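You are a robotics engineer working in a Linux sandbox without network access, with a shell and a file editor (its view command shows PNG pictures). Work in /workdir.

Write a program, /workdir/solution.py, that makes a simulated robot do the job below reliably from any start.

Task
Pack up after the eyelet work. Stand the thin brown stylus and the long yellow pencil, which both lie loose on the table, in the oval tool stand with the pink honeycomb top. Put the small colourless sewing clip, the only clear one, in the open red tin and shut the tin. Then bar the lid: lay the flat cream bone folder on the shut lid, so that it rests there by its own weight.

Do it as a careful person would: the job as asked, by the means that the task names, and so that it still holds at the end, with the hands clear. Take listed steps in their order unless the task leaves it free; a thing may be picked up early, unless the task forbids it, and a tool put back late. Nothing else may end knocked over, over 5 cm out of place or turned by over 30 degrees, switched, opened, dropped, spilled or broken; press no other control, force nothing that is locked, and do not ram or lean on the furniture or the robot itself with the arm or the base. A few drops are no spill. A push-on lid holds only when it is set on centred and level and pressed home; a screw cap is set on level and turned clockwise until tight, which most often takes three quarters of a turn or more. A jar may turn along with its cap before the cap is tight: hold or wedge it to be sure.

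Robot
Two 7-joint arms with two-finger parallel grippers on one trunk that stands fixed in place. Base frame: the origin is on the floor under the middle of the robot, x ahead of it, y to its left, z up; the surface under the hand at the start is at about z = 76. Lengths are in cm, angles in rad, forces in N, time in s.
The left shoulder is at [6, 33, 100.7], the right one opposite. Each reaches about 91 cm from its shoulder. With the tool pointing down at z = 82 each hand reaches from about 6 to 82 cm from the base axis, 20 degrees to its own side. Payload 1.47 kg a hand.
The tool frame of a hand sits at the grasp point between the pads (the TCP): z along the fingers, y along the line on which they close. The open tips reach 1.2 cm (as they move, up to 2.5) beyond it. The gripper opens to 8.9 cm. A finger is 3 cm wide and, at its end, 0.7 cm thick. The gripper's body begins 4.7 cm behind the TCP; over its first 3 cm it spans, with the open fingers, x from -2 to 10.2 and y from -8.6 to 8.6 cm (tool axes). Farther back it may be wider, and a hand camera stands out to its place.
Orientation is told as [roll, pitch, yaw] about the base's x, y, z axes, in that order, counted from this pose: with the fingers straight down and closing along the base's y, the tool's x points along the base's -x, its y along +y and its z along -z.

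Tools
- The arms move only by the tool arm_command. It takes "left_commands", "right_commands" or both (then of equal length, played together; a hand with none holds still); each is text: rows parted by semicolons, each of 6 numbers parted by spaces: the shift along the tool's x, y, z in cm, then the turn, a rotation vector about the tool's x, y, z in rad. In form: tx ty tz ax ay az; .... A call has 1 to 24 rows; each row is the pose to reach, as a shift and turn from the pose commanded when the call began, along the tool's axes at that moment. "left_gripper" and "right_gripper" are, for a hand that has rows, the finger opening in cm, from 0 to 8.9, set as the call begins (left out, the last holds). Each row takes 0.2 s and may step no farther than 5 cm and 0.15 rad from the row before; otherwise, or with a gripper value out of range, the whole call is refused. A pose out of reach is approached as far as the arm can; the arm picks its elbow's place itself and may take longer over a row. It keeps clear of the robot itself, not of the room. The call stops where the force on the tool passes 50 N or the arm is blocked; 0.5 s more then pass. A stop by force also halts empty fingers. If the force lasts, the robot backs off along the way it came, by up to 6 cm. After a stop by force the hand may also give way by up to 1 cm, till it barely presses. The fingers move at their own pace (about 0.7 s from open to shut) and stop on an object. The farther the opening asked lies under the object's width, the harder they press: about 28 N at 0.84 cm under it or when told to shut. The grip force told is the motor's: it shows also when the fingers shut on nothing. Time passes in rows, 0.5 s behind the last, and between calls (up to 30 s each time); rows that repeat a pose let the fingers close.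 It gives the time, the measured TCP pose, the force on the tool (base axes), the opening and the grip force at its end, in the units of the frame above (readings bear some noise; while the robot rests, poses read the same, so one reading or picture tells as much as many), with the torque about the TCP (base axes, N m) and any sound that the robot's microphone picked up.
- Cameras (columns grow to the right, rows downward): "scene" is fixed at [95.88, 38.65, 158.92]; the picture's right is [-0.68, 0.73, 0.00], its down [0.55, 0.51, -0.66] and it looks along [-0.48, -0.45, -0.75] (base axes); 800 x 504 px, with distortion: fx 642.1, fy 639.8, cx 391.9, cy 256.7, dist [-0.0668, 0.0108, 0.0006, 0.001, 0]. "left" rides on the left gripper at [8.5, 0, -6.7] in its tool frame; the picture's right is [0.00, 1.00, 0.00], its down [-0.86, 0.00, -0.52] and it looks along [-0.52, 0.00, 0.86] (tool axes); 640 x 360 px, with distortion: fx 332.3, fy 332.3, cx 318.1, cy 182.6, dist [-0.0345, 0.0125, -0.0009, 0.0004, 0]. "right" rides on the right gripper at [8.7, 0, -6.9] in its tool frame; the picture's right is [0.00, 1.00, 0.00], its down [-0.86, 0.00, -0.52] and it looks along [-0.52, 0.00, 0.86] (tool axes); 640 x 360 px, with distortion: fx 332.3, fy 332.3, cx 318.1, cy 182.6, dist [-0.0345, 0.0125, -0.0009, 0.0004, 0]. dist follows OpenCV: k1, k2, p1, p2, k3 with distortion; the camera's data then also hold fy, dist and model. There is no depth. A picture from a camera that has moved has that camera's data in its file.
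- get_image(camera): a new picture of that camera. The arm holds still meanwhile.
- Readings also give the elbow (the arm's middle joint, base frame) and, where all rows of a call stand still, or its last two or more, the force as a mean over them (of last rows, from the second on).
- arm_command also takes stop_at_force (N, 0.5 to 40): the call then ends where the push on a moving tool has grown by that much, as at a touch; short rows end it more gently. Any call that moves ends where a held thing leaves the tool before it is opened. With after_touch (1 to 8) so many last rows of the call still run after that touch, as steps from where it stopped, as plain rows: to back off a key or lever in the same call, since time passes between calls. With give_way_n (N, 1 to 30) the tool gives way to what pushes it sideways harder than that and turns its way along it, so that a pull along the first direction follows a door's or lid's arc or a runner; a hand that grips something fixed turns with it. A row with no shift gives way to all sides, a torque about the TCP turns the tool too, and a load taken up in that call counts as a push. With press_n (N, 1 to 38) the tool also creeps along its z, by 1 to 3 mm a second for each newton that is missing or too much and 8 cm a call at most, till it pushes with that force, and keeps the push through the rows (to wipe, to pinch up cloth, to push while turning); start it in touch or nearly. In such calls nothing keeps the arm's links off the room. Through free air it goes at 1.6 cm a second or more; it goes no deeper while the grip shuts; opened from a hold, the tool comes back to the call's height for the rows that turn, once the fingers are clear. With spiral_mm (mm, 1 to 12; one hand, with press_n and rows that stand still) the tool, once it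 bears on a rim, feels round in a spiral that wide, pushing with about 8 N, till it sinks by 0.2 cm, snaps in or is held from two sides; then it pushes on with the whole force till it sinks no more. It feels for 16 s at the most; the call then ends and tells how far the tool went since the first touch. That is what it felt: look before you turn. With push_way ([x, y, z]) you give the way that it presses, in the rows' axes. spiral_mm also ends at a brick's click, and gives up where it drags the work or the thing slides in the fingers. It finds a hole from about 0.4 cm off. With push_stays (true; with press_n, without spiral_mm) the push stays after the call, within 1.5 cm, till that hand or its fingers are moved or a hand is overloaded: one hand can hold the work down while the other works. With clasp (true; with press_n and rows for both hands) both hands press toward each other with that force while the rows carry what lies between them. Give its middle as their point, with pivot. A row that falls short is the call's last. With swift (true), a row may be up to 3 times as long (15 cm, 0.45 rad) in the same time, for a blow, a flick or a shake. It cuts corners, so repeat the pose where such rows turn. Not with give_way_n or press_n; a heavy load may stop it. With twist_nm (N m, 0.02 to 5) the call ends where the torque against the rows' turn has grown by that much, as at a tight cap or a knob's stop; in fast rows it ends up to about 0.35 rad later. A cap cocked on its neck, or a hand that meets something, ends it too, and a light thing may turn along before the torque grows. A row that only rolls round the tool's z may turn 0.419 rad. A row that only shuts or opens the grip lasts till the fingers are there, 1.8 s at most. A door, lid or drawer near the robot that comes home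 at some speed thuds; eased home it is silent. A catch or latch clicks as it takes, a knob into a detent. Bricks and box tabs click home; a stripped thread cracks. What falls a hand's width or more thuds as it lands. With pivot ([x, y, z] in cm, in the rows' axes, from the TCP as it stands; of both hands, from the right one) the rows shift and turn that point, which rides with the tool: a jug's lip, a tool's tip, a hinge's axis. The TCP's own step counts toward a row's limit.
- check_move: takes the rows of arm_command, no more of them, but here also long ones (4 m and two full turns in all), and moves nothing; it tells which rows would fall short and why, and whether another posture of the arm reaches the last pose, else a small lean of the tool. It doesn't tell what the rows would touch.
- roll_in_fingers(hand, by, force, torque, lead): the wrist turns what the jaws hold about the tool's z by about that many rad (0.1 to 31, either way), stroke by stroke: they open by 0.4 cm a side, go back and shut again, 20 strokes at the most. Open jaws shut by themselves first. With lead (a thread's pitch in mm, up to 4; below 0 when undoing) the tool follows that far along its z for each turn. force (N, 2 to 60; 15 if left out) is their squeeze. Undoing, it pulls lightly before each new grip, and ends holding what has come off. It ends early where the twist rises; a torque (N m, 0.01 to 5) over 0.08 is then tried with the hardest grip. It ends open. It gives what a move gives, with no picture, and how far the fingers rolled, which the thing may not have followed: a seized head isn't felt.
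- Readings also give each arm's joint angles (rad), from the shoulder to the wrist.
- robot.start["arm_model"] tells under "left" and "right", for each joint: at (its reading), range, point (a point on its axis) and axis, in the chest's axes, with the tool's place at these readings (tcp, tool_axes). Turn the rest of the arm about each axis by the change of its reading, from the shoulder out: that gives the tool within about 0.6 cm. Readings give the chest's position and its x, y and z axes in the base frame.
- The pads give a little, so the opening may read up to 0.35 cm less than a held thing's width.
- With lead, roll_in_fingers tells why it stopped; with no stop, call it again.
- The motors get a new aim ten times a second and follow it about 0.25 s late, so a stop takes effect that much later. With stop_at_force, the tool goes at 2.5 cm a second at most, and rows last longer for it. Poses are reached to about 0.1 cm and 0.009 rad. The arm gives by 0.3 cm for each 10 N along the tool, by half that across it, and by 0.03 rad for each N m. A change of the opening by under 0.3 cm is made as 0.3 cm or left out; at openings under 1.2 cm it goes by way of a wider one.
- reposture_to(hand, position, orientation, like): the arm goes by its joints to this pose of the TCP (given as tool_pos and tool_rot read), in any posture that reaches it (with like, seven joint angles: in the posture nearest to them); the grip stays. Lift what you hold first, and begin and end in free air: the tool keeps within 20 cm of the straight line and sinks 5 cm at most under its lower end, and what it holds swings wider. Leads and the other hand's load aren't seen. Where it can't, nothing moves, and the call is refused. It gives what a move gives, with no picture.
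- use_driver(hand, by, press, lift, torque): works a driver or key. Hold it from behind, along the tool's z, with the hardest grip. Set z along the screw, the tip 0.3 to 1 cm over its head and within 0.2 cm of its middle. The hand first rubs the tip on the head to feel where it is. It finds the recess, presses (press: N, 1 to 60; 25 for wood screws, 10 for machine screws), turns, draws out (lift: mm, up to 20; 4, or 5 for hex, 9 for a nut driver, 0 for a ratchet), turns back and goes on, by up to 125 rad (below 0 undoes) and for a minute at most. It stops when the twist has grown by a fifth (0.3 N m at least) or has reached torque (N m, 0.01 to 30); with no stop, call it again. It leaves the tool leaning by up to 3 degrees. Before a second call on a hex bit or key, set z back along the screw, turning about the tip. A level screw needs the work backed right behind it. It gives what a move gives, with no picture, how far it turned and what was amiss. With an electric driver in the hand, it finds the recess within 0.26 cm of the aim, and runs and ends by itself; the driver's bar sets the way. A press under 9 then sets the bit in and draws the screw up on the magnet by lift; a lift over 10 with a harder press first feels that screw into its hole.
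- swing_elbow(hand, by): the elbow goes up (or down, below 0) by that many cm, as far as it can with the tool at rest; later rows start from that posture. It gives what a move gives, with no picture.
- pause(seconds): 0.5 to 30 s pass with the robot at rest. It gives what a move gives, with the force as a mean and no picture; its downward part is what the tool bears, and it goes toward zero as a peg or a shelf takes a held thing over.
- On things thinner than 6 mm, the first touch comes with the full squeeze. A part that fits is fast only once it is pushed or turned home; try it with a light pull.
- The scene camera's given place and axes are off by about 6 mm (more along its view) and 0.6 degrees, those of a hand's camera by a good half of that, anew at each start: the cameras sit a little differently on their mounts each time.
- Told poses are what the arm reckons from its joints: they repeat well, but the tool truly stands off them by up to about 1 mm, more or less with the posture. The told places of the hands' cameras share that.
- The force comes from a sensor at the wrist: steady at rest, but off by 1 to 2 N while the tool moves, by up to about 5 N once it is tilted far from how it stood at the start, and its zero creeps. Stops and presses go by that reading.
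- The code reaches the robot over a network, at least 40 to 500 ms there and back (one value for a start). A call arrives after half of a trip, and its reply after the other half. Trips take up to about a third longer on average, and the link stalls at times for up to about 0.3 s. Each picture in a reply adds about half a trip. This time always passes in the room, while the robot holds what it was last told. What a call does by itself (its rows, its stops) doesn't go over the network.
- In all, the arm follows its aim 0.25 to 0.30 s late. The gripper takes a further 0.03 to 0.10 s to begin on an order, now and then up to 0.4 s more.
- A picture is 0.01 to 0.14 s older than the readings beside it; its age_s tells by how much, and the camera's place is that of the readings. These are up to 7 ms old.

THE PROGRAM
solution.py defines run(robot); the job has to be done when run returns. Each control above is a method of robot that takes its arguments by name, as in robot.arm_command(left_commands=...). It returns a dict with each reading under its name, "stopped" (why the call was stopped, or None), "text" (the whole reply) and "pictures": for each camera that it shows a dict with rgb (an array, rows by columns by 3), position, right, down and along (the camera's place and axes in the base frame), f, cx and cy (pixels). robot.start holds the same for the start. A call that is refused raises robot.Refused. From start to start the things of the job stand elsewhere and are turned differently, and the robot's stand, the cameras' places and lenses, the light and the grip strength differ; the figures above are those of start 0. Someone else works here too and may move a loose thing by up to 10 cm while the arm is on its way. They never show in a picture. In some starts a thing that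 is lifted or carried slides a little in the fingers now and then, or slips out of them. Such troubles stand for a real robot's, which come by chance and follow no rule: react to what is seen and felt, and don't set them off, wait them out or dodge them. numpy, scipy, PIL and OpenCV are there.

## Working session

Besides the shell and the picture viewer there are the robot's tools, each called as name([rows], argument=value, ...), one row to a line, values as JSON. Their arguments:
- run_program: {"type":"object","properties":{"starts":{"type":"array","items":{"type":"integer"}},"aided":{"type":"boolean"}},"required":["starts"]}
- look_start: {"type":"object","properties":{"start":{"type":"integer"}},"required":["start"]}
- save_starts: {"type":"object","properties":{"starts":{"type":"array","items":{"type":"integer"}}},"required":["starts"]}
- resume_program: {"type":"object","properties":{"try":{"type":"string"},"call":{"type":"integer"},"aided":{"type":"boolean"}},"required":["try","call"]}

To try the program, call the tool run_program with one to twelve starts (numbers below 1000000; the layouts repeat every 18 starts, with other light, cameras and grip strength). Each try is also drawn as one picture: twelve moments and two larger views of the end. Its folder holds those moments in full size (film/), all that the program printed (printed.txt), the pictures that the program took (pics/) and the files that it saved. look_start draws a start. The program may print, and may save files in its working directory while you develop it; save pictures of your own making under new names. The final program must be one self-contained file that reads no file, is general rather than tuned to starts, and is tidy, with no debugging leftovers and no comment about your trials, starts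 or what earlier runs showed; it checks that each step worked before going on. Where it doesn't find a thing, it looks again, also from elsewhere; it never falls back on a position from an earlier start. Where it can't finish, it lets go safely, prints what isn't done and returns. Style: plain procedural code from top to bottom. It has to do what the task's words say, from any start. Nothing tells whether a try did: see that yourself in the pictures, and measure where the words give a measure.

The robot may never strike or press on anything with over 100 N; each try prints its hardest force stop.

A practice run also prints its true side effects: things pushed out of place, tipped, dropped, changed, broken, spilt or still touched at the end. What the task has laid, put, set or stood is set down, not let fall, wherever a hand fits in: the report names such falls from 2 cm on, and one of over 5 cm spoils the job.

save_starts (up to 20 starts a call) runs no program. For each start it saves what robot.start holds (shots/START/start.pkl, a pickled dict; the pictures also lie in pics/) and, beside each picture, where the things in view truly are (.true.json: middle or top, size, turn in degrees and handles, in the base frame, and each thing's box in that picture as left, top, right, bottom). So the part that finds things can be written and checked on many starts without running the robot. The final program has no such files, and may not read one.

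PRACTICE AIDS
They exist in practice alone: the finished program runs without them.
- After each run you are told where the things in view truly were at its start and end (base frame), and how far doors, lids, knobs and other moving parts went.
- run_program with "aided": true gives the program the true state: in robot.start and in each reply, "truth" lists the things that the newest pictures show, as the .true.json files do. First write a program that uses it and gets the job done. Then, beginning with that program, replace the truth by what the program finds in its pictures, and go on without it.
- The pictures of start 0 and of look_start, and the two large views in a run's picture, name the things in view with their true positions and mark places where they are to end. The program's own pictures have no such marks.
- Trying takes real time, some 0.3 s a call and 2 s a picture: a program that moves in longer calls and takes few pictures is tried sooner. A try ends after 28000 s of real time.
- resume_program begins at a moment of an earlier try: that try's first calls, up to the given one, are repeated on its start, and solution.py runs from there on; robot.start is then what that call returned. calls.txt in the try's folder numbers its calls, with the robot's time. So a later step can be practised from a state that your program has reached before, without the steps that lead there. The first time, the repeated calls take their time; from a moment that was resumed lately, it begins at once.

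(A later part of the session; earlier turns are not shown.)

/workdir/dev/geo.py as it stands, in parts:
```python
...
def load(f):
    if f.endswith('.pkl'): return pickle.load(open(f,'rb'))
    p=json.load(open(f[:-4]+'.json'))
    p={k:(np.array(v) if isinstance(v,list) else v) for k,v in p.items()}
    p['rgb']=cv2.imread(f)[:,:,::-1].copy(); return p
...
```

```bash
cd /workdir && ls runs runs/006_start0 && sed -n 1,120p runs/006_start0/printed.txt | cut -c1-260
```

```text
runs:
002_start0
003_start3
004_start3
005_start0
006_start0
006_start3
006_start5

runs/006_start0:
calls.txt
film
film.png
p01_survey-look.pkl
p02_survey-look.pkl
p03_survey-look.pkl
p04_stand_rod-find-look.pkl
p05_stand_rod-find-look.pkl
p06_stand_rod-find-look.pkl
p07_stand_rod-raise_rod-gauge_rod.pkl
p08_stand_rod-insert_rod.pkl
p09_rod_stands-look.pkl
p10_rod_stands-look.pkl
p11_stand_rod-find-look.pkl
p12_stand_rod-find-look.pkl
p13_stand_rod-find-look.pkl
p14_stand_rod-raise_rod-gauge_rod.pkl
p15_stand_rod-insert_rod.pkl
p16_rod_stands-look.pkl
p17_rod_stands-look.pkl
p18_put_clip-find-look.pkl
p19_put_clip-find-look.pkl
p20_put_clip-follow.pkl
p21_clip_in_tin-find-look.pkl
p22_shut_tin-find-look.pkl
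p23_tin_is_shut-look.pkl
p24_lay_folder-find-look.pkl
p25_folder_on_lid-look.pkl
p26_lay_folder-find-look.pkl
p27_lay_folder-find-look.pkl
p28_lay_folder-follow.pkl
p29_folder_on_lid-look.pkl
pics
printed.txt
solution.py
     5.5 park/travel/move r 22 [ 35.67 -31.86 101.72   0.67   0.    -0.  ] w 8.88 F [-0.2, 0.0, -0.1] J [ 0.16 -0.63 -0.09  2.45 -0.06  1.32 -0.57]   
     7.4 park/travel/move r 6 [ 34.95 -38.01  99.93   0.    -0.01   0.  ] w 8.88 F [-0.1, -0.3, -0.2] J [-0.06 -0.63 -0.09  2.5  -0.05  1.28 -0.12]   
    12.6 survey/look/travel/move l 22 [ 48.98  19.36 103.79  -0.75   0.18  -0.06] w 8.88 F [-0.2, -0.1, 0.2] J [ 0.45 -0.25 -0.13  2.15 -0.04  1.04 -0.41]   
    14.1 survey/look/travel/move l 4 [ 50.68  18.48 103.55  -0.31   0.23  -0.07] w 8.88 F [-0.1, 0.1, 0.4] J [ 0.4  -0.21 -0.08  2.14 -0.03  0.98  0.02]   
  PIC p01_survey-look offset [ 0.62 -0.14 -0.94] real 24
    17.1 survey/look/travel/park/travel/move l 8 [35.01 38.02 99.86 -0.01 -0.   -0.01] w 8.88 F [0.3, -0.4, -0.2] J [ 0.18 -0.66 -0.28  2.5  -0.17  1.28 -0.  ]   
    19.5 survey/look/travel/move r 8 [ 48.77 -13.93 103.61   0.42   0.21   0.09] w 8.88 F [-0.2, 0.3, -0.6] J [ 0.2  -0.22  0.2   2.13  0.05  0.99 -0.04]   
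  PIC p02_survey-look offset [ 0.48 -0.11 -0.59] real 33
    22.2 survey/look/travel/move r 6 [ 63.83  -8.76 103.16   0.4    0.6    0.26] w 8.88 F [-0.6, -0.7, -1.1] J [ 0.19  0.11  0.21  2.01 -0.04  0.38  0.03]   
  PIC p03_survey-look offset [ 0.47 -0.11 -0.57] real 39
     match ('stand', array([54.74, 15.45, -0.01]), 0.44)
     match ('stand', array([60.  , -7.89,  1.58]), 0.75)
     match ('stand', array([60.05, -7.94,  1.58]), 1.21)
     match ('open tin', array([54.89,  9.85,  1.56]), 1.25)
     match ('open tin', array([ 60.74, -15.43,   1.58]), 0.38)
     match ('open tin', array([55.25, 10.14,  1.58]), 0.9)
     match ('stylus', array([39.76, -0.91, -0.01]), 0.77)
     match ('stylus', array([39.89, -0.76, -0.  ]), 0.97)
     match ('stylus', array([58.32,  9.33,  1.6 ]), 0.19)
     match ('pencil', array([23.71, 24.41,  1.57]), 0.0)
     match ('pencil', array([ 41.9 , -21.58,   0.  ]), 0.91)
     match ('pencil', array([ 75.52, -23.24,   2.98]), 0.13)
     match ('clip', array([55.97, 21.93,  1.57]), 0.97)
     match ('clip', array([36.42, -1.5 ,  3.09]), 0.39)
     match ('clip', array([81.05, -9.63,  3.02]), 0.6)
     match ('folder', array([36.5 , 25.65,  1.56]), 0.28)
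     match ('folder', array([ 31.86, -16.69,   1.6 ]), 0.38)
     match ('folder', array([ 78.44, -16.  ,   3.25]), 0.81)
    39.7 stand_rod/find/look/travel/move r 6 [57.01 -9.36 89.85  0.43  0.47  0.21] w 8.88 F [-0.7, -0.5, -1.1] J [ 0.23  0.15  0.19  2.3  -0.14  0.17  0.11]   
  PIC p04_stand_rod-find-look offset [ 0.47 -0.1  -0.56] real 78
     match ('stand', array([59.95, -7.94,  1.57]), 1.19)
     fit_lattice (array([59.98, -7.95,  1.57]), -0.2, 0.98)
     fit_lattice (array([59.96, -7.81,  4.71]), -0.05, 0.46)
     recognise ('stand', array([59.98, -7.95,  1.57]), ([60.0, -8.0, 77.7], -90.0, 0))
    43.0 stand_rod/find/look/travel/move r 6 [39.19 -1.5  88.34  0.76  0.22  0.22] w 8.88 F [-0.4, -0.2, -0.3] J [ 0.39 -0.09  0.38  2.52  0.09  0.4  -0.06]   
  PIC p05_stand_rod-find-look offset [ 0.48 -0.01 -0.61] real 85
     match ('stylus', array([39.82, -0.86, -0.  ]), 0.97)
     recognise ('stylus', array([41.1 , -0.86, -0.  ]), ([41.0, -0.9, 76.3], -90.0, 90))
     laying_place [43.98 -1.95  1.62]
     plan ('right', (0, 0, 0), array([43.98, -1.95,  1.62]))
    47.2 stand_rod/lay_rod/pinch/travel/move r 10 [41.11 -0.82 82.44  0.01 -0.   -0.  ] w 1.95 F [-0.1, 0.0, -0.1] J [ 0.42  0.25  0.33  2.19 -0.12  0.72  0.83]   
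    49.2 stand_rod/lay_rod/pinch/lower/move r 1 [41.06 -0.88 79.55 -0.    0.   -0.  ] w 1.95 F [0.1, 0.2, 0.1] J [ 0.43  0.3   0.31  2.22 -0.15  0.64  0.85]   
    51.3 stand_rod/lay_rod/pinch/lower/move r 7 [41.11 -0.85 78.53 -0.    0.    0.  ] w 1.95 F [-0.5, -0.3, 0.5] J [ 0.44  0.33  0.3   2.22 -0.17  0.61  0.87] stopped in row  
     lower 0.01
    52.4 stand_rod/lay_rod/pinch/set_opening r 1 [41.1  -0.86 78.53 -0.    0.    0.  ] w 0.55 F [-0.3, -0.1, 0.0] J [ 0.44  0.33  0.3   2.22 -0.17  0.61  0.87]   
    54.0 stand_rod/lay_rod/pinch/move r 4 [41.07 -0.87 80.01 -0.    0.    0.  ] w 0.55 F [-0.1, 0.0, -0.3] J [ 0.43  0.29  0.31  2.22 -0.15  0.65  0.85]   ([41.0, -0.9, 77.8], -90.0, 90)
    55.1 stand_rod/lay_rod/travel/move r 1 [41.05 -0.85 80.08 -0.    0.    0.  ] w 0.55 F [-0.1, 0.0, -0.3] J [ 0.43  0.29  0.31  2.22 -0.15  0.65  0.85]   ([41.0, -0.9, 77.9], -90.0, 90)
    58.6 stand_rod/lay_rod/travel/move r 14 [44.06 -1.96 80.47  1.62 -0.   -0.  ] w 0.55 F [-0.5, 0.0, -0.3] J [ 0.15  0.37  0.55  2.14 -0.29  0.71 -0.73]   ([44.1, -2.1, 78.2], 3.0, 90)
    59.8 stand_rod/lay_rod/lower/move r 1 [43.91 -1.9  79.53  1.62 -0.01 -0.  ] w 0.55 F [-0.3, 0.1, -0.2] J [ 0.16  0.39  0.54  2.15 -0.3   0.69 -0.71]   ([43.9, -2.0, 77.3], 3.0, 90)
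    61.8 stand_rod/lay_rod/lower/move r 7 [43.98 -1.98 78.54  1.61  0.01 -0.  ] w 0.55 F [0.0, -0.1, 0.5] J [ 0.17  0.4   0.52  2.15 -0.34  0.65 -0.69] stopped in row  ([44.0, -2.1, 76.3], 3.0, 90)
     lower 0.02
    62.9 stand_rod/lay_rod/let_go/set_opening r 1 [43.98 -1.97 78.54  1.61  0.01 -0.  ] w 1.88 F [0.0, 0.1, 0.1] J [ 0.17  0.4   0.52  2.15 -0.33  0.65 -0.69]   
    64.1 stand_rod/find/look/travel/move r 2 [43.95 -1.98 82.62  1.61  0.01 -0.  ] w 1.88 F [-0.1, -0.6, -0.5] J [ 0.14  0.31  0.56  2.14 -0.25  0.74 -0.75]   
    67.3 stand_rod/find/look/travel/move r 12 [42.87 -2.89 88.25  0.68  0.27  0.22] w 8.88 F [-0.3, -0.3, -0.8] J [ 0.16 -0.04  0.53  2.48  0.06  0.34 -0.05]   
  PIC p06_stand_rod-find-look offset [ 0.45 -0.09 -0.6 ] real 131
     match ('stylus', array([44.12, -3.21,  1.61]), 0.96)
     recognise ('stylus', array([44.06, -1.98,  1.61]), ([44.1, -2.1, 76.3], 3.0, 90))
    72.0 stand_rod/pinch/travel/move r 14 [44.23 -4.74 83.87  1.61 -0.03  0.79] w 1.93 F [-1.1, 0.0, -0.4] J [-0.    0.18  0.41  2.38  1.24  0.7  -2.25]   
    73.2 stand_rod/pinch/travel/move r 1 [44.17 -4.68 82.86  1.62 -0.04  0.78] w 1.93 F [-1.0, 0.2, -0.5] J [ 0.    0.21  0.42  2.37  1.24  0.68 -2.27]   
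    75.2 stand_rod/pinch/lower/move r 2 [44.16 -4.58 79.85  1.61 -0.03  0.78] w 1.93 F [-0.9, 0.1, -0.2] J [ 0.01  0.3   0.42  2.36  1.31  0.63 -2.37]   
    77.1 stand_rod/pinch/lower/move r 7 [44.21 -4.78 78.84  1.61 -0.03  0.78] w 1.93 F [-1.0, -0.3, -0.1] J [ 0.01  0.34  0.42  2.35  1.32  0.61 -2.4 ] stopped in row  
     lower -0.0
    78.5 stand_rod/pinch/set_opening r 1 [44.2  -4.77 78.83  1.61 -0.03  0.78] w 0.55 F [-1.0, 0.0, -0.5] J [ 0.01  0.34  0.42  2.35  1.32  0.61 -2.4 ]   
    80.0 stand_rod/pinch/move r 4 [44.2  -4.75 80.34  1.61 -0.03  0.78] w 0.55 F [-1.2, -0.1, -0.7] J [ 0.01  0.29  0.42  2.36  1.3   0.64 -2.35]   ([44.1, -2.1, 77.8], 3.0, 90)
    81.8 stand_rod/raise_rod/gauge_rod/travel/move r 5 [44.2  -4.73 86.77  1.61 -0.03  0.78] w 0.55 F [-1.2, 0.1, -0.8] J [-0.01  0.1   0.41  2.38  1.18  0.75 -2.16]   ([44.1, -2.1, 84.2], 3.0, 90)
    87.0 stand_rod/raise_rod/gauge_rod/travel/move r 22 [44.1  -4.58 87.43 -0.86 -0.03  0.78] w 0.55 F [-1.0, 0.2, -1.1] J [0.05 0.08 0.35 2.38 1.19 0.76 0.33]   ([44.1, -2.0, 84.8], -157.0, 27)
    89.0 stand_rod/raise_rod/gauge_rod/travel/move r 6 [44.24 -4.52 87.77 -1.53 -0.03  0.79] w 0.55 F [-1.3, -0.1, -0.5] J [0.07 0.08 0.34 2.38 1.18 0.77 1.  ]   ([44.2, -2.0, 85.1], 175.0, 1)
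    90.3 stand_rod/raise_rod/gauge_rod/lower/move r 1 [44.1  -4.52 86.27 -1.53 -0.02  0.79] w 0.55 F [-0.9, 0.0, -0.3] J [0.07 0.11 0.34 2.39 1.22 0.74 0.96]   ([44.0, -2.0, 83.6], 175.0, 1)
    92.3 stand_rod/raise_rod/gauge_rod/lower/move r 14 [44.17 -4.51 85.16 -1.54 -0.03  0.78] w 0.55 F [-1.1, -0.2, 0.3] J [0.07 0.14 0.34 2.38 1.22 0.72 0.94] stopped in row  ([44.1, -2.0, 82.5], 175.0, 0)
     lower -0.14
  PIC p07_stand_rod-raise_rod-gauge_rod offset [ 0.45 -0.09 -0.6 ] real 182
     held_rod_end (array([319.37, 132.69]), ([44.1, -2.0, 82.5], 175.0, 0))
     rod_tip (array([4.91, 0.  , 8.03]), array([44.07, -2.34, 76.  ]))
     rod_tip (array([4.91, 0.  , 8.03]), array([44.07, -2.34, 76.  ]))
     rod_tip (array([4.91, 0.  , 8.03]), array([44.07, -2.34, 76.  ]))
    94.3 stand_rod/insert_rod/travel/move r 4 [44.1  -4.5  90.01 -1.54 -0.03  0.78] w 0.55 F [-1.2, -0.2, -0.9] J [0.07 0.02 0.33 2.38 1.13 0.81 1.08]   ([44.0, -2.0, 87.3], 175.0, 0)
    96.7 stand_rod/insert_rod/travel/move r 8 [59.82 -8.   90.04 -1.53 -0.03  0.79] w 0.55 F [-1.0, -0.1, -0.8] J [0.01 0.43 0.22 1.83 0.89 0.95 1.18]   ([59.7, -5.5, 87.4], 175.0, 0)
    97.6 stand_rod/insert_rod/travel/move r 1 [59.75 -7.88 89.63 -1.53 -0.03  0.79] w 0.55 F [-1.3, -0.1, -0.5] J [0.01 0.44 0.23 1.84 0.89 0.94 1.17]   ([59.7, -5.4, 87.0], 175.0, 0)
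  PIC p08_stand_rod-insert_rod offset [ 0.45 -0.09 -0.6 ] real 197
     held_rod_end (array([319.65, 132.98]), ([59.7, -5.4, 87.0], 175.0, 0))
     fit_lattice (array([60.02, -8.12,  1.57]), -0.15, 0.93)
     fit_lattice (array([60.02, -7.94,  1.57]), 0.02, 0.97)
     rod_tip (array([4.56, 0.  , 8.38]), array([44.06, -1.84, 76.  ]))
    99.1 stand_rod/insert_rod/move r 1 [59.84 -8.43 89.2  -1.53 -0.03  0.79] w 0.55 F [-0.9, 0.3, -0.3] J [0.   0.45 0.22 1.84 0.89 0.95 1.15]   ([59.7, -5.9, 86.5], 175.0, 0)
   103.4 stand_rod/insert_rod/move r 20 [59.83 -8.53 85.55 -1.53 -0.03  0.78] w 0.55 F [-1.0, 0.0, 0.1] J [0.   0.51 0.23 1.84 0.91 0.89 1.1 ] stopped in row  ([59.7, -6.0, 82.9], 175.0, 0)
   104.5 stand_rod/let_go/set_opening r 1 [59.83 -8.53 85.54 -1.53 -0.03  0.78] w 1.88 F [-1.1, 0.0, -0.5] J [0.   0.51 0.23 1.84 0.91 0.9  1.1 ]   
   106.3 stand_rod/move r 5 [ 59.94 -14.47  87.56  -1.53  -0.03   0.78] w 1.88 F [-1.0, -0.1, -0.7] J [-0.08  0.45  0.18  1.86  0.87  1.01  1.06]   
   107.7 rod_stands/look/travel/move r 3 [ 60.   -14.51  96.28  -1.53  -0.03   0.78] w 1.88 F [-0.7, -0.3, -1.1] J [-0.08  0.33  0.17  1.79  0.82  1.15  1.21]   
   112.8 rod_stands/look/travel/move r 22 [ 57.81 -20.92 104.05   0.23   0.41   0.1 ] w 8.88 F [-0.4, -0.3, -1.0] J [-0.01 -0.12  0.23  2.11  0.04  0.72 -0.03]   
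  PIC p09_rod_stands-look offset [ 0.46 -0.12 -0.6 ] real 223
   115.8 rod_stands/look/travel/move r 8 [ 48.65  -1.26 103.92   0.64   0.34   0.25] w 8.88 F [-0.2, -0.4, -0.7] J [ 0.2  -0.13  0.42  2.11  0.08  0.73 -0.05]   
  PIC p10_rod_stands-look offset [ 0.46 -0.03 -0.59] real 228
     match ('stand', array([60.03, -7.92,  1.58]), 1.25)
     fit_lattice (array([60.03, -7.88,  1.57]), -0.39, 0.89)
     fit_lattice (array([60.02, -7.72,  4.71]), -0.06, 0.49)
     recognise ('stand', array([60.03, -7.88,  1.57]), ([60.0, -8.0, 77.7], -90.0, 0))
     standing_rod ('stylus', (array([60.42, -5.08, 79.4 ]), array([62.62, -1.48, 89.4 ]), np.float32(0.76431656)), ([60.8, -4.4, 82.2], -179.0, 28))
Done: stand the stylus in the stand
   119.7 stand_rod/find/look/travel/move r 5 [57.   -9.24 96.33  0.44  0.46  0.23] w 8.88 F [-0.6, -0.4, -0.6] J [ 0.1   0.03  0.33  2.23  0.01  0.36 -0.01]   
   123.1 stand_rod/find/look/travel/move r 3 [56.95 -9.26 89.76  0.44  0.47  0.21] w 8.88 F [-0.4, -0.4, -1.0] J [ 0.14  0.16  0.28  2.29 -0.18  0.19  0.14]   
  PIC p11_stand_rod-find-look offset [ 0.46 -0.03 -0.59] real 242
     match ('stand', array([59.98, -8.02,  1.58]), 1.2)
     fit_lattice (array([60.  , -8.03,  1.57]), -0.18, 0.95)
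     fit_lattice (array([59.99, -7.88,  4.71]), 0.02, 0.46)
     recognise ('stand', array([60.  , -8.03,  1.57]), ([60.0, -8.0, 77.7], -90.0, 0))
   125.6 stand_rod/find/look/travel/move r 3 [56.91 -9.32 96.4   0.44  0.47  0.21] w 8.88 F [-0.5, -0.8, -1.1] J [ 0.11  0.03  0.33  2.23 -0.04  0.37  0.03]   
   127.7 stand_rod/find/look/travel/move r 6 [ 43.06 -21.08  96.32   0.3    0.15   0.05] w 8.88 F [0.0, 0.1, -0.6] J [ 0.08 -0.39  0.22  2.47  0.11  0.89 -0.08]   
   131.3 stand_rod/find/look/travel/move r 3 [ 43.08 -21.23  89.3    0.31   0.16   0.05] w 8.88 F [-0.1, -0.1, -0.2] J [ 0.07 -0.28  0.24  2.6   0.1   0.65 -0.07]   
  PIC p12_stand_rod-find-look offset [ 0.46 -0.03 -0.59] real 256
     match ('pencil', array([ 41.74, -21.77,   0.  ]), 0.94)
     recognise ('pencil', array([ 42.63, -21.76,   0.  ]), ([42.5, -21.8, 76.4], -90.0, 90))
     laying_place [ 48.   -18.03   1.27]
     plan ('right', (0, 0, 0), array([ 48.  , -18.03,   1.27]))
   134.8 stand_rod/lay_rod/pinch/travel/move r 4 [ 42.67 -21.77  82.47   0.01  -0.     0.  ] w 2.15 F [0.0, 0.0, -0.2] J [ 0.02 -0.04  0.28  2.54  0.02  0.64  0.27]   
   136.8 stand_rod/lay_rod/pinch/lower/move r 1 [ 42.61 -21.75  79.46   0.01   0.    -0.  ] w 2.15 F [0.1, 0.0, -0.1] J [ 0.02  0.05  0.28  2.56 -0.03  0.53  0.32]   
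   138.8 stand_rod/lay_rod/pinch/lower/move r 7 [ 42.66 -21.73  78.54   0.01   0.    -0.  ] w 2.15 F [0.1, -0.1, 0.4] J [ 0.02  0.08  0.27  2.57 -0.05  0.5   0.33] stopped in row  
     lower 0.02
   140.0 stand_rod/lay_rod/pinch/set_opening r 1 [ 42.65 -21.73  78.53   0.     0.    -0.  ] w 0.72 F [0.1, -0.1, -0.3] J [ 0.02  0.08  0.27  2.57 -0.05  0.5   0.34]   
   141.5 stand_rod/lay_rod/pinch/move r 4 [ 42.58 -21.75  80.01   0.     0.    -0.  ] w 0.72 F [0.0, 0.0, -0.2] J [ 0.02  0.03  0.28  2.56 -0.02  0.55  0.32]   ([42.5, -21.8, 77.9], -90.0, 90)
   142.6 stand_rod/lay_rod/travel/move r 1 [ 42.58 -21.75  80.     0.     0.    -0.  ] w 0.72 F [0.1, 0.0, -0.2] J [ 0.02  0.03  0.28  2.56 -0.02  0.55  0.32]   ([42.5, -21.8, 77.8], -90.0, 90)
```

```bash
cd /workdir && python -c "
import json,glob
f=glob.glob('shots/0/pics/*scene*.true.json')[0]
d=json.load(open(f))
print(type(d))
for t in (d if isinstance(d,list) else d.get('things',d)): print(t)
"
```

```text
<class 'dict'>
{'name': 'pencil', 'centre': [42.5, -21.8, 76.4], 'size': [0.7, 0.7, 15.0], 'yaw': -90.0, 'tilt': 90, 'foot_top_z': [76.0, 76.7], 'box': [318, 208, 380, 252]}
{'name': 'tool stand', 'centre': [60.0, -8.0, 77.7], 'size': [10.3, 5.4, 3.4], 'yaw': -90.0, 'tilt': 0, 'foot_top_z': [76.0, 79.4], 'box': [301, 297, 359, 357]}
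{'name': 'embossing stylus', 'centre': [41.0, -0.9, 76.3], 'size': [0.6, 0.6, 13.0], 'yaw': -90.0, 'tilt': 90, 'foot_top_z': [76.0, 76.6], 'box': [417, 265, 470, 311]}
{'name': 'sewing clip', 'centre': [56.0, 22.0, 76.3], 'size': [2.7, 1.0, 0.6], 'yaw': -90.0, 'tilt': 0, 'foot_top_z': [76.0, 76.6], 'box': [489, 429, 509, 445]}
{'name': 'eyelet tin', 'centre': [55.0, 10.0, 76.5], 'size': [7.4, 6.5, 1.0], 'yaw': -90.0, 'tilt': 0, 'foot_top_z': [76.0, 77.0], 'box': [407, 351, 470, 409]}
{'name': 'tin lid', 'centre': [55.0, 15.4, 80.4], 'handles': [[55.0, 16.9, 83.8]], 'moves': 'turns', 'axis': [-1.0, 0.0, 0.0], 'pivot': [55.0, 13.7, 77.1], 'now': 115.0, 'shut_open': [0.0, 115.0], 'box': [444, 366, 495, 408]}
{'name': 'bone folder', 'centre': [78.6, -16.1, 76.5], 'size': [14.5, 1.8, 0.6], 'yaw': -174.0, 'tilt': 0, 'foot_top_z': [76.2, 76.8], 'box': [161, 341, 238, 410]}
{'name': 'clip jaw', 'centre': [56.0, 21.8, 76.6], 'moves': 'turns', 'axis': [-1.0, 0.0, 0.0], 'pivot': [56.0, 22.4, 76.5], 'now': -0.0, 'shut_open': [0.0, 32.0], 'box': [490, 428, 510, 442]}
{'name': 'eyelet', 'centre': [55.0, 12.2, 76.3], 'size': [0.8, 0.8, 0.4], 'yaw': -53.0, 'tilt': 0, 'foot_top_z': [76.1, 76.6], 'box': [447, 387, 453, 392]}
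{'name': 'eyelet', 'centre': [53.8, 10.0, 76.3], 'size': [0.8, 0.8, 0.4], 'yaw': -53.0, 'tilt': 0, 'foot_top_z': [76.1, 76.6]}
{'name': 'eyelet', 'centre': [55.9, 11.1, 76.3], 'size': [0.8, 0.8, 0.4], 'yaw': -53.0, 'tilt': 0, 'foot_top_z': [76.1, 76.6]}
{'name': 'eyelet', 'centre': [55.7, 8.9, 76.3], 'size': [0.8, 0.8, 0.4], 'yaw': -53.0, 'tilt': 0, 'foot_top_z': [76.1, 76.6], 'box': [427, 376, 433, 382]}
{'name': 'eyelet', 'centre': [55.3, 7.8, 76.3], 'size': [0.8, 0.8, 0.4], 'yaw': -53.0, 'tilt': 0, 'foot_top_z': [76.1, 76.6]}
{'name': 'plain gift tag', 'centre': [68.3, 36.5, 76.0], 'size': [6.3, 3.7, 0.0], 'yaw': 121.0, 'tilt': 0, 'foot_top_z': [76.0, 76.0]}
{'name': 'tag end', 'centre': [70.6, 37.9, 76.0], 'moves': 'turns', 'axis': [0.51, -0.86, 0.0], 'pivot': [69.8, 37.5, 76.0], 'now': 0.0, 'shut_open': [0.0, 80.0]}
```

```bash
cd /workdir && cat > dev/t11.py <<'E'
import pickle,glob
for run in ('006_start0','006_start3'):
  for f in sorted(glob.glob(f'runs/{run}/p*.pkl')):
    d=pickle.load(open(f,'rb'))
    T=d['truth'] or []
    lid=[t for t in T if t['name']=='tin lid']
    if lid and lid[0]['now']<100:
        print(f, lid[0]['now'], [(t['name'],t['centre'],t.get('tilt'),t.get('foot_top_z')) for t in T if t['name'] in('eyelet tin','bone folder')], [(t['centre'],t['tilt'],t['foot_top_z']) for t in T if t['name']=='sewing clip' and t['centre'][0]<65])
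E
python dev/t11.py; grep -n "shut_tin\|put_clip" runs/006_start0/printed.txt | cut -c1-250; sed -n 25,45p runs/006_start0/calls.txt | cut -c1-200
```

```text
runs/006_start0/p23_tin_is_shut-look.pkl 1.2 [('eyelet tin', [55.1, 9.9, 76.5], 0, [76.0, 77.0]), ('bone folder', [78.6, -16.1, 76.5], 0, [76.2, 76.8])] [([57.0, 8.5, 76.7], 14, [76.1, 77.3])]
runs/006_start0/p24_lay_folder-find-look.pkl 1.2 [('eyelet tin', [55.1, 9.9, 76.5], 0, [76.0, 77.0]), ('bone folder', [78.6, -16.1, 76.5], 0, [76.2, 76.8])] [([57.0, 8.5, 76.7], 14, [76.1, 77.3])]
runs/006_start0/p25_folder_on_lid-look.pkl 1.2 [('eyelet tin', [54.9, 10.1, 76.5], 0, [76.0, 77.0]), ('bone folder', [65.7, 7.2, 76.4], 179, [76.0, 76.8])] [([56.9, 8.7, 76.7], 14, [76.1, 77.3])]
runs/006_start0/p26_lay_folder-find-look.pkl 1.2 [('eyelet tin', [54.9, 10.1, 76.5], 0, [76.0, 77.0]), ('bone folder', [65.7, 7.2, 76.4], 179, [76.0, 76.8])] [([56.9, 8.7, 76.7], 14, [76.1, 77.3])]
runs/006_start0/p27_lay_folder-find-look.pkl 1.2 [('eyelet tin', [54.9, 10.1, 76.5], 0, [76.0, 77.0]), ('bone folder', [65.7, 7.2, 76.4], 179, [76.0, 76.8])] [([56.9, 8.7, 76.7], 14, [76.1, 77.3])]
runs/006_start0/p28_lay_folder-follow.pkl 1.2 [('eyelet tin', [54.9, 10.1, 76.5], 0, [76.0, 77.0]), ('bone folder', [54.9, 10.2, 91.5], 179, [91.1, 91.9])] [([56.9, 8.7, 76.7], 14, [76.1, 77.3])]
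runs/006_start0/p29_folder_on_lid-look.pkl 1.2 [('eyelet tin', [54.9, 10.1, 76.5], 0, [76.0, 77.0]), ('bone folder', [55.0, 10.1, 77.6], 179, [77.2, 78.0])] [([56.8, 8.6, 76.7], 14, [76.1, 77.3])]
runs/006_start3/p36_tin_is_shut-look.pkl 0.9 [('eyelet tin', [45.1, 0.0, 76.5], 0, [76.0, 77.0]), ('bone folder', [68.6, -26.1, 76.5], 0, [76.2, 76.8])] [([46.6, -1.6, 76.7], 12, [76.1, 77.2])]
runs/006_start3/p37_lay_folder-find-look.pkl 0.9 [('eyelet tin', [45.1, 0.0, 76.5], 0, [76.0, 77.0]), ('bone folder', [68.6, -26.1, 76.5], 0, [76.2, 76.8])] [([46.6, -1.6, 76.7], 12, [76.1, 77.2])]
runs/006_start3/p38_lay_folder-find-look.pkl 0.9 [('eyelet tin', [45.1, 0.0, 76.5], 0, [76.0, 77.0]), ('bone folder', [68.6, -26.1, 76.5], 0, [76.2, 76.8])] [([46.6, -1.6, 76.7], 12, [76.1, 77.2])]
runs/006_start3/p39_lay_folder-find-guesses-look.pkl 0.9 [('eyelet tin', [45.1, 0.0, 76.5], 0, [76.0, 77.0]), ('bone folder', [68.6, -26.1, 76.5], 0, [76.2, 76.8])] [([46.6, -1.6, 76.7], 12, [76.1, 77.2])]
runs/006_start3/p40_lay_folder-find-guesses-look.pkl 0.9 [('eyelet tin', [45.1, 0.0, 76.5], 0, [76.0, 77.0]), ('bone folder', [68.6, -26.1, 76.5], 0, [76.2, 76.8])] [([46.6, -1.6, 76.7], 12, [76.1, 77.2])]
runs/006_start3/p41_lay_folder-find-look.pkl 0.9 [('eyelet tin', [45.1, 0.0, 76.5], 0, [76.0, 77.0]), ('bone folder', [68.6, -26.1, 76.5], 0, [76.2, 76.8])] [([46.6, -1.6, 76.7], 12, [76.1, 77.2])]
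runs/006_start3/p42_lay_folder-find-guesses-look.pkl 0.9 [('eyelet tin', [45.1, 0.0, 76.5], 0, [76.0, 77.0]), ('bone folder', [68.6, -26.1, 76.5], 0, [76.2, 76.8])] [([46.6, -1.6, 76.7], 12, [76.1, 77.2])]
runs/006_start3/p43_lay_folder-find-guesses-look.pkl 0.9 [('eyelet tin', [45.1, 0.0, 76.5], 0, [76.0, 77.0]), ('bone folder', [68.6, -26.1, 76.5], 0, [76.2, 76.8])] [([46.6, -1.6, 76.7], 12, [76.1, 77.2])]
runs/006_start3/p44_lay_folder-find-look.pkl 0.9 [('eyelet tin', [45.1, 0.0, 76.5], 0, [76.0, 77.0]), ('bone folder', [68.6, -26.1, 76.5], 0, [76.2, 76.8])] [([46.6, -1.6, 76.7], 12, [76.1, 77.2])]
runs/006_start3/p45_lay_folder-find-look.pkl 0.9 [('eyelet tin', [45.1, 0.0, 76.5], 0, [76.0, 77.0]), ('bone folder', [68.6, -26.1, 76.5], 0, [76.2, 76.8])] [([46.6, -1.6, 76.7], 12, [76.1, 77.2])]
runs/006_start3/p46_lay_folder-follow.pkl 0.9 [('eyelet tin', [45.1, 0.0, 76.5], 0, [76.0, 77.0]), ('bone folder', [44.9, -0.1, 91.4], 1, [91.0, 91.7])] [([46.6, -1.6, 76.7], 12, [76.1, 77.2])]
runs/006_start3/p47_folder_on_lid-look.pkl 0.8 [('eyelet tin', [45.3, -0.2, 76.5], 0, [76.0, 77.0]), ('bone folder', [45.3, -0.1, 77.6], 1, [77.2, 77.9])] [([46.8, -1.7, 76.7], 12, [76.1, 77.2])]
173:   211.0 put_clip/find/look/travel/park/travel/move r 12 [ 34.89 -37.93  99.99  -0.    -0.     0.  ] w 8.85 F [0.2, -0.2, -0.3] J [-0.06 -0.64 -0.09  2.51 -0.05  1.28 -0.11]   
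174:   213.8 put_clip/find/look/travel/move l 10 [52.88 10.75 90.07 -0.44  0.39 -0.18] w 8.88 F [0.0, 0.0, 0.5] J [ 0.51  0.03 -0.07  2.39  0.    0.29  0.01]   
175:  PIC p18_put_clip-find-look offset [ 0.61 -0.17 -0.95] real 422
180:   217.0 put_clip/find/look/travel/move l 4 [54.17 22.4  89.31 -0.22  0.38 -0.09] w 8.88 F [0.0, -0.3, 0.4] J [ 0.38 -0.02 -0.17  2.45  0.01  0.33 -0.01]   
181:   218.2 put_clip/find/look/travel/move l 1 [54.12 22.33 88.17 -0.22  0.38 -0.08] w 8.88 F [0.1, 0.0, 0.5] J [ 0.38  0.01 -0.17  2.46 -0.02  0.29  0.02]   
182:  PIC p19_put_clip-find-look offset [ 0.65 -0.17 -0.94] real 429
186:   220.0 put_clip/pinch/travel/move l 1 [54.14 22.33 89.78 -0.22  0.38 -0.08] w 8.88 F [-0.4, 0.0, 0.4] J [ 0.38 -0.03 -0.16  2.44 -0.04  0.34  0.03]   
187:   224.8 put_clip/pinch/travel/move l 20 [55.97 21.93 89.84  1.6  -0.   -0.01] w 2.35 F [0.2, -0.2, 0.0] J [ 0.42  0.21 -0.21  1.98  0.07  0.95  1.76]   
188:   228.5 put_clip/pinch/travel/move l 3 [55.98 22.08 82.51  1.59  0.    0.  ] w 2.35 F [0.3, -0.2, -0.3] J [ 0.46  0.34 -0.25  2.06  0.12  0.76  1.72]   
189:   230.4 put_clip/pinch/lower/move l 1 [55.93 21.91 79.46  1.59 -0.    0.  ] w 2.35 F [0.2, -0.1, -0.1] J [ 0.45  0.4  -0.24  2.06  0.14  0.69  1.72]   
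190:   232.5 put_clip/pinch/lower/move l 7 [56.1  21.95 78.53  1.6   0.    0.  ] w 2.35 F [0.6, -0.4, 0.1] J [ 0.44  0.42 -0.23  2.07  0.15  0.67  1.7 ] stopped in row  
192:   233.9 put_clip/pinch/set_opening l 1 [55.93 21.94 78.51  1.6   0.    0.  ] w 1.0 F [0.2, -0.2, 0.1] J [ 0.45  0.42 -0.23  2.08  0.15  0.66  1.71]   
193:   235.4 put_clip/pinch/move l 4 [56.01 21.95 80.01  1.59  0.    0.  ] w 1.0 F [0.3, -0.2, -0.2] J [ 0.45  0.39 -0.24  2.07  0.14  0.7   1.71]   ([56.0, 22.0, 77.8], -89.0, 0)
194:   237.6 put_clip/travel/move l 6 [55.99 21.99 87.88  1.6   0.    0.  ] w 1.0 F [0.4, 0.0, -0.5] J [ 0.47  0.24 -0.27  2.01  0.08  0.89  1.75]   ([56.0, 22.0, 85.7], -89.0, 0)
195:   239.5 put_clip/travel/move l 6 [57.    8.8  87.99  1.57  0.    0.  ] w 1.0 F [0.2, -0.4, -0.3] J [ 0.6   0.4  -0.18  1.77  0.08  0.97  1.96]   ([57.0, 8.8, 85.8], -90.0, 0)
196:   240.8 put_clip/travel/move l 1 [56.94  8.74 86.62  1.56 -0.   -0.01] w 1.0 F [0.2, -0.3, -0.1] J [ 0.59  0.42 -0.17  1.79  0.1   0.94  1.94]   ([57.0, 8.8, 84.4], -91.0, 0)
197:  PIC p20_put_clip-follow offset [ 0.65 -0.17 -0.94] real 462
201:   245.1 put_clip/lower/move l 3 [57.    8.66 80.61  1.57  0.    0.  ] w 1.0 F [0.2, -0.3, 0.0] J [ 0.59  0.52 -0.16  1.83  0.11  0.8   1.94]   ([76.7, 5.2, 76.5], 4.0, 2)
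202:   246.7 put_clip/lower/move l 4 [56.96  8.6  79.59  1.57  0.    0.  ] w 1.0 F [0.3, -0.1, 0.1] J [ 0.59  0.54 -0.16  1.83  0.12  0.78  1.94]   ([76.7, 5.2, 76.5], 4.0, 2)
204:   247.8 put_clip/let_go/set_opening l 1 [56.97  8.62 79.6   1.57  0.    0.  ] w 1.6 F [0.2, -0.3, 0.0] J [ 0.59  0.54 -0.16  1.83  0.12  0.78  1.94]   
213:   260.7 shut_tin/find/look/travel/move l 2 [52.85 10.95 90.04 -0.44  0.4  -0.19] w 8.88 F [-0.1, 0.1, 0.4] J [ 0.51  0.03 -0.07  2.4   0.    0.28  0.  ]   
214:  PIC p22_shut_tin-find-look offset [ 0.62 -0.18 -0.95] real 498
218:   264.5 shut_tin/travel/move l 8 [54.88 19.49 89.56 -0.    0.   -0.  ] w 0.0 F [0.2, 0.0, -0.1] J [ 0.42  0.2  -0.16  2.01  0.04  0.93  0.24]   
219:   265.6 shut_tin/travel/move l 1 [54.84 19.61 88.74  0.01  0.    0.  ] w 0.0 F [0.1, -0.2, -0.1] J [ 0.42  0.21 -0.16  2.02  0.04  0.91  0.24]   
220:   270.7 shut_tin/move l 22 [54.9  13.27 85.5  -0.    0.    0.  ] w 0.0 F [0.2, -0.2, 0.0] J [ 0.49  0.32 -0.11  1.97  0.04  0.85  0.35]   
221:   274.9 shut_tin/move l 17 [54.82  8.07 81.5   0.   -0.   -0.  ] w 0.0 F [0.1, 0.0, 0.1] J [ 0.59  0.45 -0.13  1.9   0.08  0.79  0.42]   
222:   278.7 shut_tin/move l 14 [54.99  7.73 79.62 -0.   -0.   -0.  ] w 0.0 F [0.3, -0.6, 1.6] J [ 0.59  0.5  -0.12  1.9   0.08  0.75  0.41] stopped in row ['heard: click'] 
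25 64.1 s arm_command
26 67.3 s arm_command
27 67.5 s get_image
28 72.0 s arm_command
29 73.2 s arm_command
30 75.2 s arm_command
31 77.1 s arm_command
32 78.5 s arm_command
33 80.0 s arm_command
34 81.8 s arm_command
35 87.0 s arm_command
36 89.0 s arm_command
37 90.3 s arm_command
38 92.3 s arm_command
39 92.5 s get_image
40 94.3 s arm_command
41 96.7 s arm_command
42 97.6 s arm_command
43 97.8 s get_image
44 99.1 s arm_command
45 103.4 s arm_command
```

```bash
cd /workdir && for r in 0 3 5; do echo == $r; grep -A7 "PIC.*gauge_rod\|PIC.*insert_rod" runs/006_start$r/printed.txt | grep "held_rod_end\|rod_tip\|fit_lattice\|insert_rod/move\|PIC" | sed 's/J \[.*\] stopped/stopped/; s/F \[[^]]*\]//' | cut -c1-200 | uniq; grep "standing_rod\|recognise ('stand'" runs/006_start$r/printed.txt; done
```

```text
== 0
  PIC p07_stand_rod-raise_rod-gauge_rod offset [ 0.45 -0.09 -0.6 ] real 182
     held_rod_end (array([319.37, 132.69]), ([44.1, -2.0, 82.5], 175.0, 0))
     rod_tip (array([4.91, 0.  , 8.03]), array([44.07, -2.34, 76.  ]))
  PIC p08_stand_rod-insert_rod offset [ 0.45 -0.09 -0.6 ] real 197
     held_rod_end (array([319.65, 132.98]), ([59.7, -5.4, 87.0], 175.0, 0))
     fit_lattice (array([60.02, -8.12,  1.57]), -0.15, 0.93)
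     fit_lattice (array([60.02, -7.94,  1.57]), 0.02, 0.97)
     rod_tip (array([4.56, 0.  , 8.38]), array([44.06, -1.84, 76.  ]))
    99.1 stand_rod/insert_rod/move r 1 [59.84 -8.43 89.2  -1.53 -0.03  0.79] w 0.55  J [0.   0.45 0.22 1.84 0.89 0.95 1.15]   ([59.7, -5.9, 86.5], 175.0, 0)
   103.4 stand_rod/insert_rod/move r 20 [59.83 -8.53 85.55 -1.53 -0.03  0.78] w 0.55  stopped in row  ([59.7, -6.0, 82.9], 175.0, 0)
  PIC p14_stand_rod-raise_rod-gauge_rod offset [ 0.46 -0.03 -0.59] real 351
     held_rod_end (array([318.48, 116.95]), ([48.0, -18.1, 83.5], 163.0, 0))
     rod_tip (array([ 5.05, -0.  ,  8.18]), array([ 47.97, -18.34,  76.  ]))
  PIC p15_stand_rod-insert_rod offset [ 0.46 -0.03 -0.59] real 362
     held_rod_end (array([318.62, 116.59]), ([59.7, -11.1, 87.9], 163.0, 0))
     fit_lattice (array([59.9 , -8.21,  1.57]), -0.18, 0.86)
     fit_lattice (array([59.99, -7.88,  1.57]), 0.0, 0.86)
     rod_tip (array([ 4.71, -0.  ,  8.53]), array([ 48.11, -17.87,  76.  ]))
   187.2 stand_rod/insert_rod/move r 1 [ 58.91 -13.67  89.35  -1.86   0.23   0.75] w 0.72  J [0.09 0.26 0.08 2.1  1.15 0.75 1.16]   ([59.6, -11.3, 87.5], 163.0, 0)
   191.4 stand_rod/insert_rod/move r 20 [ 58.96 -13.63  85.78  -1.86   0.23   0.75] w 0.72  stopped in row  ([59.7, -11.3, 83.9], 163.0, 1)
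     recognise ('stand', array([59.98, -7.95,  1.57]), ([60.0, -8.0, 77.7], -90.0, 0))
     recognise ('stand', array([60.03, -7.88,  1.57]), ([60.0, -8.0, 77.7], -90.0, 0))
     standing_rod ('stylus', (array([60.42, -5.08, 79.4 ]), array([62.62, -1.48, 89.4 ]), np.float32(0.76431656)), ([60.8, -4.4, 82.2], -179.0, 28))
     recognise ('stand', array([60.  , -8.03,  1.57]), ([60.0, -8.0, 77.7], -90.0, 0))
     recognise ('stand', array([60.05, -7.94,  1.57]), ([60.0, -8.0, 77.7], -90.0, 0))
     standing_rod ('pencil', (array([ 59.66, -10.74,  79.4 ]), array([ 61.1 , -11.22,  91.4 ]), np.float32(0.989827)), ([60.2, -11.2, 83.9], 162.0, 6))
== 3
  PIC p10_stand_rod-raise_rod-gauge_rod offset [-0.15 -0.22  0.23] real 218
     held_rod_end (array([323.74, 158.94]), ([33.9, -8.6, 82.5], 173.0, 1))
     rod_tip (array([ 3.72, -0.  ,  7.35]), array([33.97, -8.53, 76.  ]))
  PIC p11_stand_rod-insert_rod offset [-0.15 -0.22  0.23] real 228
     held_rod_end (array([324.04, 159.1 ]), ([49.5, -15.8, 86.9], 173.0, 1))
     fit_lattice (array([ 50.15, -18.01,   1.57]), -0.02, 0.97)
     fit_lattice (array([ 50.15, -17.98,   1.57]), 0.01, 0.97)
     rod_tip (array([ 3.66, -0.  ,  7.41]), array([33.97, -8.44, 76.  ]))
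   108.6 stand_rod/insert_rod/move r 1 [ 49.96 -18.43  87.81  -1.51  -0.05   0.79] w 0.57  J [ 0.56  0.21 -0.58  2.22  1.04  1.14  0.83]   ([49.8, -15.9, 86.5], 173.0, 1)
   112.6 stand_rod/insert_rod/move r 20 [ 50.   -18.48  84.28  -1.52  -0.04   0.78] w 0.57  stopped in row  ([49.8, -15.9, 82.9], 173.0, 1)
  PIC p25_stand_rod-raise_rod-gauge_rod offset [-0.15 -0.22  0.23] real 457
     held_rod_end (array([323.52, 106.46]), ([43.8, -36.0, 83.5], 139.0, 1))
     rod_tip (array([5.05, 0.  , 8.57]), array([ 43.86, -36.03,  76.  ]))
  PIC p26_stand_rod-insert_rod offset [-0.15 -0.22  0.23] real 466
     held_rod_end (array([324.34, 106.57]), ([49.6, -21.2, 87.9], 139.0, 1))
     fit_lattice (array([ 50.14, -18.11,   1.58]), -0.1, 0.9)
     fit_lattice (array([ 50.23, -17.97,   1.58]), 0.0, 0.9)
     rod_tip (array([4.87, 0.  , 8.74]), array([ 44.02, -35.85,  76.  ]))
   232.5 stand_rod/insert_rod/move r 1 [ 48.19 -23.22  89.66  -2.29   0.52   0.59] w 0.73  J [ 0.77 -0.27 -0.64  2.66  1.33  0.36  1.18]   ([49.8, -21.3, 87.5], 139.0, 1)
   236.6 stand_rod/insert_rod/move r 20 [ 48.13 -23.29  86.    -2.29   0.52   0.59] w 0.73  stopped in row  ([49.7, -21.4, 83.9], 139.0, 1)
     recognise ('stand', array([ 49.93, -18.  ,   1.58]), ([50.0, -18.0, 77.7], -90.0, 0))
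     recognise ('stand', array([ 49.85, -17.85,   1.58]), ([50.0, -18.0, 77.7], -90.0, 0))
     standing_rod ('stylus', (array([ 49.84, -15.85,  79.4 ]), array([ 50.84, -15.85,  89.4 ]), np.float32(0.83379525)), ([50.3, -15.9, 82.9], 173.0, 6))
     recognise ('stand', array([ 49.92, -17.97,   1.58]), ([50.0, -18.0, 77.7], -90.0, 0))
     recognise ('stand', array([ 49.87, -17.83,   1.58]), ([50.0, -18.0, 77.7], -90.0, 0))
     standing_rod ('pencil', (array([ 49.89, -21.43,  79.4 ]), array([ 49.65, -21.43,  91.4 ]), np.float32(0.98135364)), ([49.7, -21.4, 83.9], 139.0, 1))
== 5
  PIC p07_stand_rod-raise_rod-gauge_rod offset [-0.08  0.16 -0.13] real 196
     held_rod_end (array([313.88, 129.59]), ([46.0, 8.1, 82.5], -162.0, 1))
     rod_tip (array([4.42, 0.  , 8.45]), array([46.03,  8.32, 76.  ]))
  PIC p08_stand_rod-insert_rod offset [-0.08  0.16 -0.13] real 205
     held_rod_end (array([313.91, 129.59]), ([59.6, 3.9, 86.8], -162.0, 1))
     fit_lattice (array([60.  ,  1.94,  1.57]), -0.1, 0.95)
     fit_lattice (array([59.98,  2.07,  1.57]), 0.02, 0.95)
     rod_tip (array([4.18, 0.  , 8.68]), array([45.98,  8.64, 76.01]))
   108.7 stand_rod/insert_rod/move r 1 [60.13  1.16 89.11 -1.42 -0.12  0.78] w 0.56  J [-0.14  0.65  0.62  1.67  0.57  0.82  1.39]   ([59.7, 3.8, 86.5], -162.0, 1)
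   112.8 stand_rod/insert_rod/move r 20 [60.15  1.17 85.51 -1.41 -0.12  0.78] w 0.56  stopped in row  ([59.7, 3.9, 82.9], -162.0, 2)
  PIC p14_stand_rod-raise_rod-gauge_rod offset [-0.06  0.14 -0.12] real 363
     held_rod_end (array([314.5 , 110.48]), ([50.0, -5.9, 83.5], 175.0, 1))
     rod_tip (array([4.91, 0.  , 8.36]), array([50.01, -5.91, 76.  ]))
  PIC p15_stand_rod-insert_rod offset [-0.06  0.14 -0.12] real 378
     held_rod_end (array([314.18, 110.55]), ([59.6, -1.2, 87.9], 175.0, 1))
     fit_lattice (array([59.99,  1.96,  1.57]), -0.1, 0.85)
     fit_lattice (array([60.  ,  2.15,  1.57]), -0.0, 0.85)
     rod_tip (array([4.72, 0.  , 8.55]), array([50.04, -5.64, 76.  ]))
   198.5 stand_rod/insert_rod/move r 1 [59.45 -3.7  89.39 -1.66  0.07  0.79] w 0.72  J [-0.39  0.54  0.81  1.93  0.64  0.59  1.45]   ([59.6, -1.2, 87.5], 175.0, 1)
   202.6 stand_rod/insert_rod/move r 20 [59.47 -3.76 85.77 -1.66  0.06  0.78] w 0.72  stopped in row  ([59.7, -1.3, 83.9], 175.0, 1)
     recognise ('stand', array([60.03,  1.97,  1.57]), ([60.0, 2.0, 77.7], -90.0, 0))
     recognise ('stand', array([59.97,  2.04,  1.57]), ([60.0, 2.0, 77.7], -90.0, 0))
     standing_rod ('stylus', (array([59.57,  4.04, 79.4 ]), array([59.77,  3.84, 89.4 ]), np.float32(0.78168184)), ([59.7, 3.8, 82.9], -162.0, 2))
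     recognise ('stand', array([59.96,  2.  ,  1.57]), ([60.0, 2.0, 77.7], -90.0, 0))
     recognise ('stand', array([59.96,  2.05,  1.57]), ([60.0, 2.0, 77.7], -90.0, 0))
     standing_rod ('pencil', (array([59.56, -1.15, 79.4 ]), array([61.  , -1.63, 91.4 ]), np.float32(0.967934)), ([60.2, -1.5, 83.9], 175.0, 5))
```

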